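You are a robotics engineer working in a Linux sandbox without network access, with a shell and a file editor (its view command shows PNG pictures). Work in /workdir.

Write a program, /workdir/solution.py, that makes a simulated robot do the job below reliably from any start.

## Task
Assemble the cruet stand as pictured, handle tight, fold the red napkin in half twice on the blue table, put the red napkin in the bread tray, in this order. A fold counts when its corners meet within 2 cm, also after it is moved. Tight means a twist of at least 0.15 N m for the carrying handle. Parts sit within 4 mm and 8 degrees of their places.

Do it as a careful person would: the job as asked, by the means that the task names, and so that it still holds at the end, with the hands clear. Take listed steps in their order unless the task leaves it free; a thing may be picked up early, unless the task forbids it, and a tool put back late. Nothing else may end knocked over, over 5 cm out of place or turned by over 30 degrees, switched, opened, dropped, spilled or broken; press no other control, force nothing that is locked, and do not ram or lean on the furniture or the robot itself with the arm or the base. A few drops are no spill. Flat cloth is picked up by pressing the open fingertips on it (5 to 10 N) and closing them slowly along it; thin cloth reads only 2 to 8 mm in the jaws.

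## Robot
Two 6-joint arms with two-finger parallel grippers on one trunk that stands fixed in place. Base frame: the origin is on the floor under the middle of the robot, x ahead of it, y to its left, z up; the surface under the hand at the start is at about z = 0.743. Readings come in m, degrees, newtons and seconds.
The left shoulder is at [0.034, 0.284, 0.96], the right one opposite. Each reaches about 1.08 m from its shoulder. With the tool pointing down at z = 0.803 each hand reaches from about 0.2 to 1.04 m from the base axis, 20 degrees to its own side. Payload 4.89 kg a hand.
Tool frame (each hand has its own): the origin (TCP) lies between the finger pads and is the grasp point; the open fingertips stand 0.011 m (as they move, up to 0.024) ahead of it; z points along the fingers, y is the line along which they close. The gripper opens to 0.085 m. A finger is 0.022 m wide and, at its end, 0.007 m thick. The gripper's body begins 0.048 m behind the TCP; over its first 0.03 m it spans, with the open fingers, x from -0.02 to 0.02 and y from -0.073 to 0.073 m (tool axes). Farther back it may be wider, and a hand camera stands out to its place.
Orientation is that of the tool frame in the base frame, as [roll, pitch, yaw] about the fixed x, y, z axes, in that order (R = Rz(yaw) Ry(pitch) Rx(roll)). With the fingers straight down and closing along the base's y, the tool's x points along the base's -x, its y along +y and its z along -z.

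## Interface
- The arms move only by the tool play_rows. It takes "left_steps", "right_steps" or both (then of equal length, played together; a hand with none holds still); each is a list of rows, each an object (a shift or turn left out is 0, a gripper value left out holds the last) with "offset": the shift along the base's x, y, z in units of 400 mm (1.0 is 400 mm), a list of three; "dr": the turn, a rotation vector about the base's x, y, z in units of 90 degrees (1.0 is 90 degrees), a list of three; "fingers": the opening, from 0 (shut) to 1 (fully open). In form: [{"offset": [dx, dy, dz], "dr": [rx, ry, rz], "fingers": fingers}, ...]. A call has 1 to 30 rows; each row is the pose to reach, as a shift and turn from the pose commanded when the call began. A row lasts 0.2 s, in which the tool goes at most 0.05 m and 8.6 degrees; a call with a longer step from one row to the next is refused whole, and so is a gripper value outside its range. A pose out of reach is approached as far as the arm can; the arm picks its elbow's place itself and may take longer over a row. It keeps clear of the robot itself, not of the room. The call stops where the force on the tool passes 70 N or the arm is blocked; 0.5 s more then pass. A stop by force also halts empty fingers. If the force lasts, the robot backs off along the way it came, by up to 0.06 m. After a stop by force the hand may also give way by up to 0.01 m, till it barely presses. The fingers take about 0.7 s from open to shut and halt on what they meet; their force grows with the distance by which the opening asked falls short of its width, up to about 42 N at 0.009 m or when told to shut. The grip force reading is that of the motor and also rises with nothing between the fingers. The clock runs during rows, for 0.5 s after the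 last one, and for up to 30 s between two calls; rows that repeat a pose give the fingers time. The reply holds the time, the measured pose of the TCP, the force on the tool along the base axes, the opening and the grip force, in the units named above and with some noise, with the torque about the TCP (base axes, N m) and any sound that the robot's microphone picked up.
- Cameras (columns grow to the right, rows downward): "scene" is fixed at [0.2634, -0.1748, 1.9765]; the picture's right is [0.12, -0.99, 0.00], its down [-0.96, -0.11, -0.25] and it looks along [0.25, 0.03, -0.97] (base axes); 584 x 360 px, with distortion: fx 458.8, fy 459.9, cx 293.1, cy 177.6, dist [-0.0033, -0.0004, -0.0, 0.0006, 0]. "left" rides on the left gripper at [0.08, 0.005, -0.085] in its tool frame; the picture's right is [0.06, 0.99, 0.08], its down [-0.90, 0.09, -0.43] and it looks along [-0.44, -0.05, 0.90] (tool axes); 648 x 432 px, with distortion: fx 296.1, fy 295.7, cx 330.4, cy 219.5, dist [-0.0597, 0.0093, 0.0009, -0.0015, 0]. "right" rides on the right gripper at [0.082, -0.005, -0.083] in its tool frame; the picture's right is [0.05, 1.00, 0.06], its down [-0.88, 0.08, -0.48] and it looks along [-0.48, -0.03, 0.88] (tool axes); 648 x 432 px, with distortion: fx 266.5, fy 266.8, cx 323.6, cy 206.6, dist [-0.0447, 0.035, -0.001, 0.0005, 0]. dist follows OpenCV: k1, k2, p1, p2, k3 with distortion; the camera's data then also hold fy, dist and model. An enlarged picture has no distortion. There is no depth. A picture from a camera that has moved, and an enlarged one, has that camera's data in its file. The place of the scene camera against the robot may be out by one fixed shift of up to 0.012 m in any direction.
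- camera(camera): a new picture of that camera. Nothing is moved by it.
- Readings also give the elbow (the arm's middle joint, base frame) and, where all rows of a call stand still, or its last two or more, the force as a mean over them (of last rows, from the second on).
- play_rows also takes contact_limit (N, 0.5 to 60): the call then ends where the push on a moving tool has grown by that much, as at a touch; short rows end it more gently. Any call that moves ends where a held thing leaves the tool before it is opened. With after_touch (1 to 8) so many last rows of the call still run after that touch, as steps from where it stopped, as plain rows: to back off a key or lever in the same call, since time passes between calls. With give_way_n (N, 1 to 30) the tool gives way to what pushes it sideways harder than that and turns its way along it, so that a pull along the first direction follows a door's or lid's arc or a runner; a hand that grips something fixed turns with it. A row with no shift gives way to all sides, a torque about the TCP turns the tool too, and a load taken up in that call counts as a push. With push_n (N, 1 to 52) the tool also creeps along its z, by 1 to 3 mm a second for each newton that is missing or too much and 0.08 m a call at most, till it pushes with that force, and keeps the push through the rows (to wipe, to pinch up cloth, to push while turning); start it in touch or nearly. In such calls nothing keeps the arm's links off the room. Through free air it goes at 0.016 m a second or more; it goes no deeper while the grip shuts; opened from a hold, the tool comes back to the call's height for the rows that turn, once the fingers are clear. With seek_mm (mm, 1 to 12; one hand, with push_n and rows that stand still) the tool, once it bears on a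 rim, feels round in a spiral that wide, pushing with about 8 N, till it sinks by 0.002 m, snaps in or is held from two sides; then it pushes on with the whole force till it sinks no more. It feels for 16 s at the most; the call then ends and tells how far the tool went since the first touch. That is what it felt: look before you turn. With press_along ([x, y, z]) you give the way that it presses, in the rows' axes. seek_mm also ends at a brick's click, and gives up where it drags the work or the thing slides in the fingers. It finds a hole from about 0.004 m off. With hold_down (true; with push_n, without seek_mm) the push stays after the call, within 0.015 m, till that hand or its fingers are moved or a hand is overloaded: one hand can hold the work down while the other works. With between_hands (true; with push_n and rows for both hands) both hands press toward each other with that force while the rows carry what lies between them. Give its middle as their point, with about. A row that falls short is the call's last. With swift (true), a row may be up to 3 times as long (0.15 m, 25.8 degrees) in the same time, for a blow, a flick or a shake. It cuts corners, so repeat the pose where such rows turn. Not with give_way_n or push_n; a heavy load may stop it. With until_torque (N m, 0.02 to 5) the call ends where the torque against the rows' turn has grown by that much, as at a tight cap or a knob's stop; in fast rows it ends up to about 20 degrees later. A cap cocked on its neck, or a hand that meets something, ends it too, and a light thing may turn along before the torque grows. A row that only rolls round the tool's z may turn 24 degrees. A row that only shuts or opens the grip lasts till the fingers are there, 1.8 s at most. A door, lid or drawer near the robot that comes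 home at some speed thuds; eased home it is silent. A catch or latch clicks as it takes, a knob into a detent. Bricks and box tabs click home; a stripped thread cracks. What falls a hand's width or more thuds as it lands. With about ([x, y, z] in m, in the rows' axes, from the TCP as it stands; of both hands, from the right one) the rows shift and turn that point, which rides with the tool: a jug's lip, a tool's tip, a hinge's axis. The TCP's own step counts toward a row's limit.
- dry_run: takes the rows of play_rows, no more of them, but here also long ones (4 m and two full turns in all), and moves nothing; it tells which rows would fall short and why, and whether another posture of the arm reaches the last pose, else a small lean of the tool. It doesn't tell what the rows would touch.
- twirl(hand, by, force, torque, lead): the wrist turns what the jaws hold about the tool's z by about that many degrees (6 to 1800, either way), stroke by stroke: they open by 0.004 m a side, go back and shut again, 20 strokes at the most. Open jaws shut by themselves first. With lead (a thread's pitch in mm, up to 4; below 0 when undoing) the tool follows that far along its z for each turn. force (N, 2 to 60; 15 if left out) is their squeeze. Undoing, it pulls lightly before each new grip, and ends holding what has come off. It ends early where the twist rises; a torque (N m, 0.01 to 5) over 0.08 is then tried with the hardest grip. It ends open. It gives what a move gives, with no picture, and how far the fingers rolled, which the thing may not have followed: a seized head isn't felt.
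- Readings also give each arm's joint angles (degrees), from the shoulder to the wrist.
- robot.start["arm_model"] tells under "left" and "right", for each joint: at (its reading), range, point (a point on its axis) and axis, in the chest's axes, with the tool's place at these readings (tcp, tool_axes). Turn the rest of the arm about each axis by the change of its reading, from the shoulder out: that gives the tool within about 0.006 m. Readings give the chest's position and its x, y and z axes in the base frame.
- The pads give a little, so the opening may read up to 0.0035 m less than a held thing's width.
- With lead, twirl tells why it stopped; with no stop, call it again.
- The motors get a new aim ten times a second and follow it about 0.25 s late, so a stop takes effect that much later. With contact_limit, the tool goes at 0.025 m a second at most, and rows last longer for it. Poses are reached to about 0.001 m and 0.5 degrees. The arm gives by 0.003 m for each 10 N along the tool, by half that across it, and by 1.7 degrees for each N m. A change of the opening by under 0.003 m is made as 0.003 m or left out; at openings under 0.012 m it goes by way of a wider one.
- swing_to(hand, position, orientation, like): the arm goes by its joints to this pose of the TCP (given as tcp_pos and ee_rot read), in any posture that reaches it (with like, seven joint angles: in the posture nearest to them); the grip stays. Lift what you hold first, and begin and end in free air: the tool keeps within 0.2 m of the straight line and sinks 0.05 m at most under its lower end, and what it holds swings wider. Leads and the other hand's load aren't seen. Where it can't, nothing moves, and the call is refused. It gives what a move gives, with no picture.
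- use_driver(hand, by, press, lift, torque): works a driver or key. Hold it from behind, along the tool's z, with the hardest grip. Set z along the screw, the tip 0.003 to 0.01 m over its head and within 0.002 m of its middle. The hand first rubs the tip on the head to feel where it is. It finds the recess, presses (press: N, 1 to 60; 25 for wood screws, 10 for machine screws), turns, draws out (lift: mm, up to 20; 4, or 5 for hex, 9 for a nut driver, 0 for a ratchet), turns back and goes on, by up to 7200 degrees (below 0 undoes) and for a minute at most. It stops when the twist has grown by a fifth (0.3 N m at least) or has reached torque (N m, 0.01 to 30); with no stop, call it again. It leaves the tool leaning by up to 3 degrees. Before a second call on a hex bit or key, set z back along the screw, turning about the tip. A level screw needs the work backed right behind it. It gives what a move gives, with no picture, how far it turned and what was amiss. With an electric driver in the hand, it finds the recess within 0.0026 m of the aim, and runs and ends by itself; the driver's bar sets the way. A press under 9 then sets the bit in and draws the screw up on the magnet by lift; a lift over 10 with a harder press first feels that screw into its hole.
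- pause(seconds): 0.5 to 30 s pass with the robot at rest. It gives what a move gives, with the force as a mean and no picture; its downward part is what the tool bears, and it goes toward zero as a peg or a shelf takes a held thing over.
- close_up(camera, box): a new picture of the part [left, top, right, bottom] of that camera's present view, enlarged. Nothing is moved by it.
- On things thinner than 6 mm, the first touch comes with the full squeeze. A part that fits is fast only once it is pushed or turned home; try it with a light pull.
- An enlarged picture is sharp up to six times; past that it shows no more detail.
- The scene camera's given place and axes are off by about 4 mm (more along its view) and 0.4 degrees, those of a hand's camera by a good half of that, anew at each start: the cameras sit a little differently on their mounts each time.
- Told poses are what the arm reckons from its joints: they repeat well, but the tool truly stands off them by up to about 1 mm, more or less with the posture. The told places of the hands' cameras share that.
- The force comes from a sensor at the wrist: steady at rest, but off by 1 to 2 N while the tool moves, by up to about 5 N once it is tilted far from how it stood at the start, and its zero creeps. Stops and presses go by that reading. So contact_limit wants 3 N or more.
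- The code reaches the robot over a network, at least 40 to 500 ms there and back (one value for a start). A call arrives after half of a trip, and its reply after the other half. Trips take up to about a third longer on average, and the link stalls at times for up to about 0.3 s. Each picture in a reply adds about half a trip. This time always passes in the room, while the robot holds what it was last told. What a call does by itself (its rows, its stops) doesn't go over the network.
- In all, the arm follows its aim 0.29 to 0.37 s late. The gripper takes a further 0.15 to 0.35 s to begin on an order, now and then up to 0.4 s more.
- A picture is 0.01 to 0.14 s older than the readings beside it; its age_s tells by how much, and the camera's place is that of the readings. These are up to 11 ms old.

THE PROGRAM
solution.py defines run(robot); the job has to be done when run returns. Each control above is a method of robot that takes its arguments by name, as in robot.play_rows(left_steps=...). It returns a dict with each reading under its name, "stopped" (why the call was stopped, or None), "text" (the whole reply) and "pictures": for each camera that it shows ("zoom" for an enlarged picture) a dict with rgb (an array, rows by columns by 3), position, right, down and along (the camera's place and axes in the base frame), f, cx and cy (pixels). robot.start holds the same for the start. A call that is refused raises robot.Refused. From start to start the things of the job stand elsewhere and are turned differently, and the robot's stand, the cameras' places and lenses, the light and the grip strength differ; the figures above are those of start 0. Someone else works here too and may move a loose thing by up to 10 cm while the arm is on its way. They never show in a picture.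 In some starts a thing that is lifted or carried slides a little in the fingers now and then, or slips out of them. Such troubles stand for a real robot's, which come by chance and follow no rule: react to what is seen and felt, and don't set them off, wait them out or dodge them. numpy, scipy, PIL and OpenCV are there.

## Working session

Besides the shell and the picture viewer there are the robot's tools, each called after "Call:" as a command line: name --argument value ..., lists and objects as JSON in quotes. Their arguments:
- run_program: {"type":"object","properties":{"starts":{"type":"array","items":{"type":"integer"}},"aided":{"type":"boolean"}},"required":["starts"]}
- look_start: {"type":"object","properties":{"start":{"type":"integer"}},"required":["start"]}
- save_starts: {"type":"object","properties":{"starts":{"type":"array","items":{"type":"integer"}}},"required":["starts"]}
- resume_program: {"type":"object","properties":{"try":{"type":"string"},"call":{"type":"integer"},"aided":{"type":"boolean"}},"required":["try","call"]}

Start 0 reads:
t: 0.0
left_tcp_pos: [0.5252, 0.1959, 1.0265]
left_ee_rot: [180.0, 0.0, -180.0]
left_contact_force: [0.0, 0.0, 0.0]
left_moment: [0.0, 0.0, 0.0]
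left_gripper_width: 0.0852
left_finger_force: 0.0
left_joint angles: [10.7, 3.3, 0.0, 103.9, 107.2, 90.0, 10.7]
left_elbow: [0.082, 0.4089, 1.384]
right_tcp_pos: [0.5008, -0.2507, 1.0749]
right_ee_rot: [180.0, 0.0, -179.9]
right_contact_force: [0.0, 0.0, 0.0]
right_moment: [0.0, 0.0, 0.0]
right_gripper_width: 0.0852
right_finger_force: 0.0
right_joint angles: [4.5, -4.5, 0.0, 104.3, 99.7, 90.0, 4.5]
right_elbow: [0.0261, -0.416, 1.3841]
chest position: [-0.0001, -0.0001, 0.9599]
chest axes: [[1.0, 0.0, 0.0], [0.0, 1.0, 0.0], [0.0, 0.0, 1.0]]
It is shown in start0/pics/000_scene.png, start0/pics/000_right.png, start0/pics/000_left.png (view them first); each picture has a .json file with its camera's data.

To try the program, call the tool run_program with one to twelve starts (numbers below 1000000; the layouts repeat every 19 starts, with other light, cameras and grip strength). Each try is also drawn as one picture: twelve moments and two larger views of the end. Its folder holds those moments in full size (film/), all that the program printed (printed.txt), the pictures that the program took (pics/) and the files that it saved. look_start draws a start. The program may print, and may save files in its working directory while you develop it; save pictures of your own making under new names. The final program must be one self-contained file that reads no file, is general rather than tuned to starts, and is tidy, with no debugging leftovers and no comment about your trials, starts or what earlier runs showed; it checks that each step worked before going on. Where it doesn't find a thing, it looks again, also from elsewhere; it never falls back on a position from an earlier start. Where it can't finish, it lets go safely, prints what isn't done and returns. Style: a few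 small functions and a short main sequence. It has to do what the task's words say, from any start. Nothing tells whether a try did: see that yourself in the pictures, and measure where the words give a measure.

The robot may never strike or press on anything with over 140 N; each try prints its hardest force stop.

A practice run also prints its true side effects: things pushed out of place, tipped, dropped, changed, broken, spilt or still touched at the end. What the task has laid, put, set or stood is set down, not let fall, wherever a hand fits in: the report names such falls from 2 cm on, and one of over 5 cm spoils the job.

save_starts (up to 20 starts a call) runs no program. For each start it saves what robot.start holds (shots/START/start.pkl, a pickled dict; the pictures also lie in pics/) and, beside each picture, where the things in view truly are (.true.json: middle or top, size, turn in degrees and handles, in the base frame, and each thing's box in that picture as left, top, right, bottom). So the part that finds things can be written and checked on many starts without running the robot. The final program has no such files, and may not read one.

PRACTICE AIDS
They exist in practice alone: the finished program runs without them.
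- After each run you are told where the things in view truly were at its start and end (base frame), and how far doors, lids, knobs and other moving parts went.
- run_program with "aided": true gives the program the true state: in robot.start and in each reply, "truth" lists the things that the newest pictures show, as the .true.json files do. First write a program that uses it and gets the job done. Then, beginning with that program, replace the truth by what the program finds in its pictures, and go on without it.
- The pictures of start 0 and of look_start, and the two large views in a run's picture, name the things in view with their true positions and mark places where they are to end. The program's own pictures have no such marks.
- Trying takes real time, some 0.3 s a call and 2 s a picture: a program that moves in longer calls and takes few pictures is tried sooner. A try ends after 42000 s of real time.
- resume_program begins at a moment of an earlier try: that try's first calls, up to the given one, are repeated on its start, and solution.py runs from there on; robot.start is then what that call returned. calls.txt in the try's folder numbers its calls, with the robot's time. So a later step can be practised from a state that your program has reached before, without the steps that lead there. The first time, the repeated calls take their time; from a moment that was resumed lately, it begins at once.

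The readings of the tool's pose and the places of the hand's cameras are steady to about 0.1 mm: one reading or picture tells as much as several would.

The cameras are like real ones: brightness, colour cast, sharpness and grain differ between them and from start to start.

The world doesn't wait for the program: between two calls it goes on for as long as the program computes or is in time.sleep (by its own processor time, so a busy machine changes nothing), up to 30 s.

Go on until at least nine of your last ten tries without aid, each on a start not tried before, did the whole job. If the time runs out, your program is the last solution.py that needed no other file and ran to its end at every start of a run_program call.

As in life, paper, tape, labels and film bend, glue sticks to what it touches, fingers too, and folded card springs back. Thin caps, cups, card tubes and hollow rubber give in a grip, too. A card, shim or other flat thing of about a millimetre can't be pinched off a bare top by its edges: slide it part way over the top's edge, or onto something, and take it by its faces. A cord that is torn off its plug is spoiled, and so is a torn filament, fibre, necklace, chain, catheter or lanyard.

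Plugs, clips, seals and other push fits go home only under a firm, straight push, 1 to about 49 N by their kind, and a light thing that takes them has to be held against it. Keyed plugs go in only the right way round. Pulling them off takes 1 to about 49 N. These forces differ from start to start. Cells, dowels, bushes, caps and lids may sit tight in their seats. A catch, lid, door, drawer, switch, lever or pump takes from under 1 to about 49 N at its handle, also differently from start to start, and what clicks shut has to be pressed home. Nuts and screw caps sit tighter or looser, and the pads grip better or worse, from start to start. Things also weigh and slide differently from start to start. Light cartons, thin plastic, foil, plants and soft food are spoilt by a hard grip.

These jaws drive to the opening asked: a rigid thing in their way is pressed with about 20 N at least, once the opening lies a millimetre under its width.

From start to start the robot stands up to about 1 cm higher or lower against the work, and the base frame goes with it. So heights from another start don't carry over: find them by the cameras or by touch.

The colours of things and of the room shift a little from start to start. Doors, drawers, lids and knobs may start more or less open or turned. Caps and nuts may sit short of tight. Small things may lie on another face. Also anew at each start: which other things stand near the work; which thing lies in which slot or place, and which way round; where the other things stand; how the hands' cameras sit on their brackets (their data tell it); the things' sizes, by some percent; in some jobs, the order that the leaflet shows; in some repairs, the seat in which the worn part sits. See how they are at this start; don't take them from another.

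```bash
cd /workdir; ls -laR . | head -50; cat start0/pics/*.json; nproc; free -g; python3 -c "import cv2, numpy, scipy; print(cv2.__version__, numpy.__version__, scipy.__version__)"; pip list 2>/dev/null
```

```text
.:
total 16
drwxr-xr-x  4 agent agent 4096 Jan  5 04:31 .
drwxr-xr-x 22 root  root  4096 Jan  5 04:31 ..
drwxr-xr-x  2 agent agent 4096 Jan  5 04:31 pics
drwxr-xr-x  3 agent agent 4096 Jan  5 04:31 start0

./pics:
total 8
drwxr-xr-x 2 agent agent 4096 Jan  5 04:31 .
drwxr-xr-x 4 agent agent 4096 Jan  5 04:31 ..

./start0:
total 12
drwxr-xr-x 3 agent agent 4096 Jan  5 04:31 .
drwxr-xr-x 4 agent agent 4096 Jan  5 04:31 ..
drwxr-xr-x 2 agent agent 4096 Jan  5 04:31 pics

./start0/pics:
total 1144
drwxr-xr-x 2 agent agent   4096 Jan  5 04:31 .
drwxr-xr-x 3 agent agent   4096 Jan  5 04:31 ..
-rw-r--r-- 1 agent agent    278 Jan  1  1970 000_left.json
-rw-r--r-- 1 agent agent 444743 Jan  1  1970 000_left.png
-rw-r--r-- 1 agent agent    277 Jan  1  1970 000_right.json
-rw-r--r-- 1 agent agent 409017 Jan  1  1970 000_right.png
-rw-r--r-- 1 agent agent    273 Jan  1  1970 000_scene.json
-rw-r--r-- 1 agent agent 290976 Jan  1  1970 000_scene.png
{"position": [0.4443, 0.1991, 1.1113], "right": [-0.0565, 0.995, -0.0824], "down": [0.8965, 0.0868, 0.4344], "along": [0.4394, -0.0493, -0.8969], "f": 296.1, "cx": 330.4, "cy": 219.5, "fy": 295.7, "dist": [-0.0597, 0.0093, 0.0009, -0.0015, 0], "model": "radial", "age_s": 0.032}{"position": [0.4189, -0.2557, 1.1583], "right": [-0.0579, 0.9963, -0.0634], "down": [0.875, 0.0813, 0.4772], "along": [0.4806, -0.0279, -0.8765], "f": 266.5, "cx": 323.6, "cy": 206.6, "fy": 266.8, "dist": [-0.0447, 0.035, -0.001, 0.0005, 0], "model": "radial", "age_s": 0.035}{"position": [0.2634, -0.1748, 1.9765], "right": [0.1183, -0.993, 0.0], "down":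 [-0.9602, -0.1144, -0.2547], "along": [0.2529, 0.0301, -0.967], "f": 458.8, "cx": 293.1, "cy": 177.6, "fy": 459.9, "dist": [-0.0033, -0.0004, -0.0, 0.0006, 0], "model": "radial", "age_s": 0.04}2
               total        used        free      shared  buff/cache   available
Mem:               3           0           3           0           0           3
Swap:              0           0           0
4.12.0 2.3.5 1.16.1
```

View /workdir/start0/pics/000_scene.png

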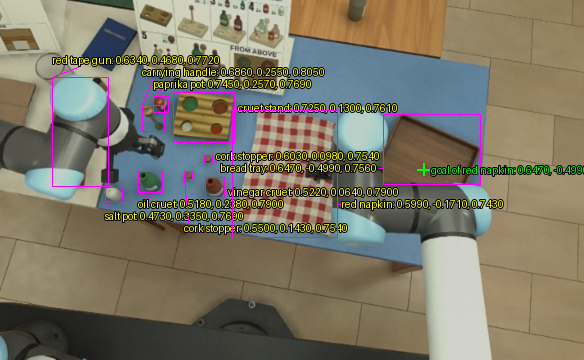

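View /workdir/start0/pics/000_right.png

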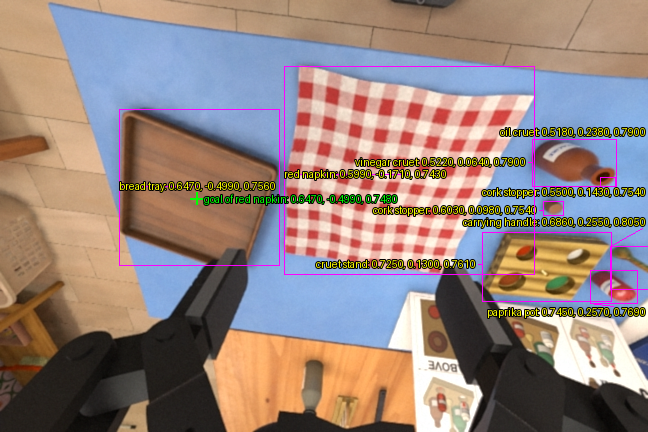

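View /workdir/start0/pics/000_left.png

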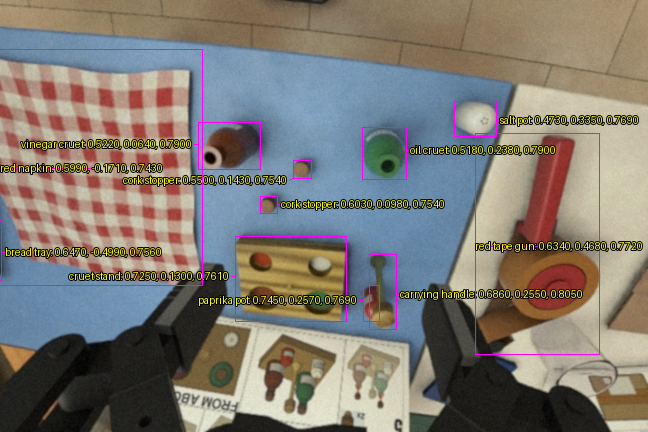

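Call:
save_starts --starts '[0,1,2,3,4,5,6,7,8,9,10,11,12,13,14,15,16,17,18,19]'

```text
shots/0: start.pkl, pics/000_scene.true.json, pics/000_right.true.json, pics/000_left.true.json
shots/1: start.pkl, pics/000_scene.true.json, pics/000_right.true.json, pics/000_left.true.json
shots/2: start.pkl, pics/000_scene.true.json, pics/000_right.true.json, pics/000_left.true.json
shots/3: start.pkl, pics/000_scene.true.json, pics/000_right.true.json, pics/000_left.true.json
shots/4: start.pkl, pics/000_scene.true.json, pics/000_right.true.json, pics/000_left.true.json
shots/5: start.pkl, pics/000_scene.true.json, pics/000_right.true.json, pics/000_left.true.json
shots/6: start.pkl, pics/000_scene.true.json, pics/000_right.true.json, pics/000_left.true.json
shots/7: start.pkl, pics/000_scene.true.json, pics/000_right.true.json, pics/000_left.true.json
shots/8: start.pkl, pics/000_scene.true.json, pics/000_right.true.json, pics/000_left.true.json
shots/9: start.pkl, pics/000_scene.true.json, pics/000_right.true.json, pics/000_left.true.json
shots/10: start.pkl, pics/000_scene.true.json, pics/000_right.true.json, pics/000_left.true.json
shots/11: start.pkl, pics/000_scene.true.json, pics/000_right.true.json, pics/000_left.true.json
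shots/12: start.pkl, pics/000_scene.true.json, pics/000_right.true.json, pics/000_left.true.json
shots/13: start.pkl, pics/000_scene.true.json, pics/000_right.true.json, pics/000_left.true.json
shots/14: start.pkl, pics/000_scene.true.json, pics/000_right.true.json, pics/000_left.true.json
shots/15: start.pkl, pics/000_scene.true.json, pics/000_right.true.json, pics/000_left.true.json
shots/16: start.pkl, pics/000_scene.true.json, pics/000_right.true.json, pics/000_left.true.json
shots/17: start.pkl, pics/000_scene.true.json, pics/000_right.true.json, pics/000_left.true.json
shots/18: start.pkl, pics/000_scene.true.json, pics/000_right.true.json, pics/000_left.true.json
shots/19: start.pkl, pics/000_scene.true.json, pics/000_right.true.json, pics/000_left.true.json
```

```bash
cd /workdir; ls shots/0 shots/0/pics; cat shots/0/pics/000_scene.true.json; echo; python3 -c "
import pickle
d=pickle.load(open('shots/0/start.pkl','rb'))
for k,v in d.items():
    if k=='pictures':
        for c,p in v.items(): print(c,{a:(b if a!='rgb' else b.shape) for a,b in p.items()})
    else: print(k,':',v)
"
```

```text
shots/0:
pics
start.pkl

shots/0/pics:
000_left.json
000_left.png
000_left.true.json
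000_right.json
000_right.png
000_right.true.json
000_scene.json
000_scene.png
000_scene.true.json
{"time_s": 0.0, "things": [{"name": "cruet stand", "centre": [0.725, 0.13, 0.761], "size": [0.156, 0.128, 0.037], "yaw": -89.0, "tilt": 0, "foot_top_z": [0.743, 0.78], "box": [173, 92, 234, 142]}, {"name": "oil cruet", "centre": [0.518, 0.238, 0.79], "size": [0.046, 0.046, 0.093], "yaw": -88.0, "tilt": 0, "foot_top_z": [0.743, 0.836], "box": [138, 171, 162, 192]}, {"name": "vinegar cruet", "centre": [0.522, 0.064, 0.79], "size": [0.046, 0.046, 0.093], "yaw": -60.0, "tilt": 0, "foot_top_z": [0.743, 0.836], "box": [205, 177, 224, 197]}, {"name": "salt pot", "centre": [0.473, 0.335, 0.769], "size": [0.032, 0.032, 0.052], "yaw": -161.0, "tilt": 0, "foot_top_z": [0.743, 0.795], "box": [105, 187, 122, 201]}, {"name": "paprika pot", "centre": [0.745, 0.257, 0.769], "size": [0.032, 0.032, 0.052], "yaw": -8.0, "tilt": 0, "foot_top_z": [0.743, 0.795], "box": [153, 96, 168, 112]}, {"name": "cork stopper", "centre": [0.603, 0.098, 0.754], "size": [0.02, 0.02, 0.022], "yaw": -31.0, "tilt": 0, "foot_top_z": [0.743, 0.765], "box": [204, 155, 212, 163]}, {"name": "cork stopper", "centre": [0.55, 0.143, 0.754], "size": [0.02, 0.02, 0.022], "yaw": 101.0, "tilt": 0, "foot_top_z": [0.743, 0.765], "box": [184, 171, 192, 179]}, {"name": "carrying handle", "centre": [0.686, 0.255, 0.805], "size": [0.026, 0.026, 0.124], "yaw": -67.0, "tilt": 0, "foot_top_z": [0.743, 0.867], "box": [142, 105, 164, 131]}, {"name": "red napkin", "centre": [0.599, -0.171, 0.743], "corners": [[0.443, 0.006, 0.744], [0.425, -0.316, 0.744], [0.747, -0.342, 0.744], [0.765, -0.019, 0.744]], "top_z": 0.745, "own_corners": [[0.443, 0.006, 0.744], [0.425, -0.316, 0.744], [0.747, -0.342, 0.744], [0.765, -0.019, 0.744]], "lies_open":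 1.0, "box": [232, 110, 337, 237]}, {"name": "blue table", "top": [0.711, -0.152, 0.743], "size": [1.01, 0.595], "yaw": -93.0}, {"name": "bread tray inside", "top": [0.647, -0.499, 0.748], "size": [0.226, 0.226], "yaw": -109.0}, {"name": "red tape gun", "centre": [0.634, 0.468, 0.772], "size": [0.307, 0.125, 0.058], "yaw": 8.0, "tilt": 0, "foot_top_z": [0.743, 0.801], "handles": [[0.544, 0.439, 0.772]], "box": [52, 77, 108, 186]}, {"name": "bread tray", "centre": [0.647, -0.499, 0.756], "size": [0.242, 0.242, 0.026], "yaw": -109.0, "tilt": 0, "foot_top_z": [0.743, 0.769], "box": [383, 114, 480, 184]}]}
stopped : None
text : t: 0.0
left_tcp_pos: [0.5252, 0.1959, 1.0265]
left_ee_rot: [180.0, 0.0, -180.0]
left_contact_force: [0.0, 0.0, 0.0]
left_moment: [0.0, 0.0, 0.0]
left_gripper_width: 0.0852
left_finger_force: 0.0
left_joint angles: [10.7, 3.3, 0.0, 103.9, 107.2, 90.0, 10.7]
left_elbow: [0.082, 0.4089, 1.384]
right_tcp_pos: [0.5008, -0.2507, 1.0749]
right_ee_rot: [180.0, 0.0, -179.9]
right_contact_force: [0.0, 0.0, 0.0]
right_moment: [0.0, 0.0, 0.0]
right_gripper_width: 0.0852
right_finger_force: 0.0
right_joint angles: [4.5, -4.5, 0.0, 104.3, 99.7, 90.0, 4.5]
right_elbow: [0.0261, -0.416, 1.3841]
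chest position: [-0.0001, -0.0001, 0.9599]
chest axes: [[1.0, 0.0, 0.0], [0.0, 1.0, 0.0], [0.0, 0.0, 1.0]]
t : 0.0
left_tcp_pos : [0.5252, 0.1959, 1.0265]
left_ee_rot : [180.0, 0.0, -180.0]
left_contact_force : [0.0, 0.0, 0.0]
left_moment : [0.0, 0.0, 0.0]
left_gripper_width : 0.0852
left_finger_force : 0.0
left_joint angles : [10.7, 3.3, 0.0, 103.9, 107.2, 90.0, 10.7]
left_elbow : [0.082, 0.4089, 1.384]
right_tcp_pos : [0.5008, -0.2507, 1.0749]
right_ee_rot : [180.0, 0.0, -179.9]
right_contact_force : [0.0, 0.0, 0.0]
right_moment : [0.0, 0.0, 0.0]
right_gripper_width : 0.0852
right_finger_force : 0.0
right_joint angles : [4.5, -4.5, 0.0, 104.3, 99.7, 90.0, 4.5]
right_elbow : [0.0261, -0.416, 1.3841]
chest position : [-0.0001, -0.0001, 0.9599]
chest axes : [[1.0, 0.0, 0.0], [0.0, 1.0, 0.0], [0.0, 0.0, 1.0]]
scene {'position': array([ 0.2634, -0.1748,  1.9765]), 'right': array([ 0.1183, -0.993 ,  0.    ]), 'down': array([-0.9602, -0.1144, -0.2547]), 'along': array([ 0.2529,  0.0301, -0.967 ]), 'f': 458.8, 'cx': 293.1, 'cy': 177.6, 'fy': 459.9, 'dist': array([-0.0033, -0.0004, -0.    ,  0.0006,  0.    ]), 'model': 'radial', 'age_s': 0.04, 'rgb': (360, 584, 3)}
right {'position': array([ 0.4189, -0.2557,  1.1583]), 'right': array([-0.0579,  0.9963, -0.0634]), 'down': array([0.875 , 0.0813, 0.4772]), 'along': array([ 0.4806, -0.0279, -0.8765]), 'f': 266.5, 'cx': 323.6, 'cy': 206.6, 'fy': 266.8, 'dist': array([-0.0447,  0.035 , -0.001 ,  0.0005,  0.    ]), 'model': 'radial', 'age_s': 0.035, 'rgb': (432, 648, 3)}
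left {'position': array([0.4443, 0.1991, 1.1113]), 'right': array([-0.0565,  0.995 , -0.0824]), 'down': array([0.8965, 0.0868, 0.4344]), 'along': array([ 0.4394, -0.0493, -0.8969]), 'f': 296.1, 'cx': 330.4, 'cy': 219.5, 'fy': 295.7, 'dist': array([-0.0597,  0.0093,  0.0009, -0.0015,  0.    ]), 'model': 'radial', 'age_s': 0.032, 'rgb': (432, 648, 3)}
arm_model : {'left': {'at': [10.68, 3.26, 0.0, 103.92, 107.21, 89.99, 10.71], 'range': [[-170.0, 170.0], [-95.0, 112.0], [0.0, 0.0], [2.0, 164.0], [-66.0, 273.0], [-170.0, 170.0], [-175.0, 175.0]], 'point': [[0.06, 0.42, 0.0], [0.0344, 0.2844, 0.0], [0.0344, 0.2844, 0.0], [0.0825, 0.4086, 0.4243], [0.4505, 0.3392, 0.3085], [0.4269, 0.2144, 0.3085], [0.5252, 0.1958, 0.2085]], 'axis': [[0.0, 0.0, -1.0], [0.1854, 0.9827, 0.0], [0.0, 0.0, 0.0], [0.1854, 0.9827, 0.0], [-0.1854, -0.9827, 0.0], [0.9827, -0.1854, 0.0005], [-0.0004, 0.0003, 1.0]], 'slides': [False, False, False, False, False, False, False], 'tcp': [0.5253, 0.1958, 0.0665], 'tool_axes': [[-1.0, -0.0004, -0.0004], [-0.0004, 1.0, -0.0003], [0.0004, -0.0003, -1.0]]}, 'right': {'at': [4.53, -4.5, 0.0, 104.28, 99.74, 89.99, 4.47], 'range': [[-170.0, 170.0], [-95.0, 112.0], [0.0, 0.0], [2.0, 164.0], [-66.0, 273.0], [-170.0, 170.0], [-175.0, 175.0]], 'point': [[0.06, -0.42, 0.0], [0.0491, -0.2824, 0.0], [0.0491, -0.2824, 0.0], [0.0262, -0.4157, 0.4237], [0.4113, -0.3851, 0.3571], [0.4013, -0.2585, 0.3571], [0.5009, -0.2506, 0.257]], 'axis': [[0.0, 0.0, 1.0], [-0.079, 0.9969, 0.0], [0.0, 0.0, 0.0], [-0.079, 0.9969, 0.0], [0.079, -0.9969, 0.0], [-0.9969, -0.079, 0.0006], [-0.0006, 0.0, -1.0]], 'slides': [False, False, False, False, False, False, False], 'tcp': [0.5008, -0.2506, 0.115], 'tool_axes': [[-1.0, -0.001, 0.0006], [-0.001, 1.0, 0.0], [-0.0006, 0.0, -1.0]]}}
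```

```bash
cd /workdir; mkdir -p dev v; cat > dev/mont.py <<'E'
import cv2,numpy as np,pickle,sys
def mont(ims,cols,out,labels=None):
    h=max(i.shape[0] for i in ims);w=max(i.shape[1] for i in ims)
    rows=(len(ims)+cols-1)//cols
    M=np.zeros((rows*h,cols*w,3),np.uint8)
    for k,i in enumerate(ims):
        i=np.ascontiguousarray(i).copy()
        if i.ndim==2: i=np.dstack([i]*3)
        if labels: cv2.putText(i,str(labels[k]),(3,16),0,0.55,(255,255,0),2)
        M[(k//cols)*h:(k//cols)*h+i.shape[0],(k%cols)*w:(k%cols)*w+i.shape[1]]=i
    cv2.imwrite(out,M[...,::-1],[cv2.IMWRITE_JPEG_QUALITY,92])
def st(s): return pickle.load(open(f'/workdir/shots/{s}/start.pkl','rb'))
E
python3 -c "
import sys;sys.path.insert(0,'dev')
from mont import *
mont([st(s)['pictures']['scene']['rgb'] for s in range(9)],3,'v/a.jpg',list(range(9)))
mont([st(s)['pictures']['scene']['rgb'] for s in range(9,20)],3,'v/b.jpg',list(range(9,20)))
"
```

```text
(no output)
```

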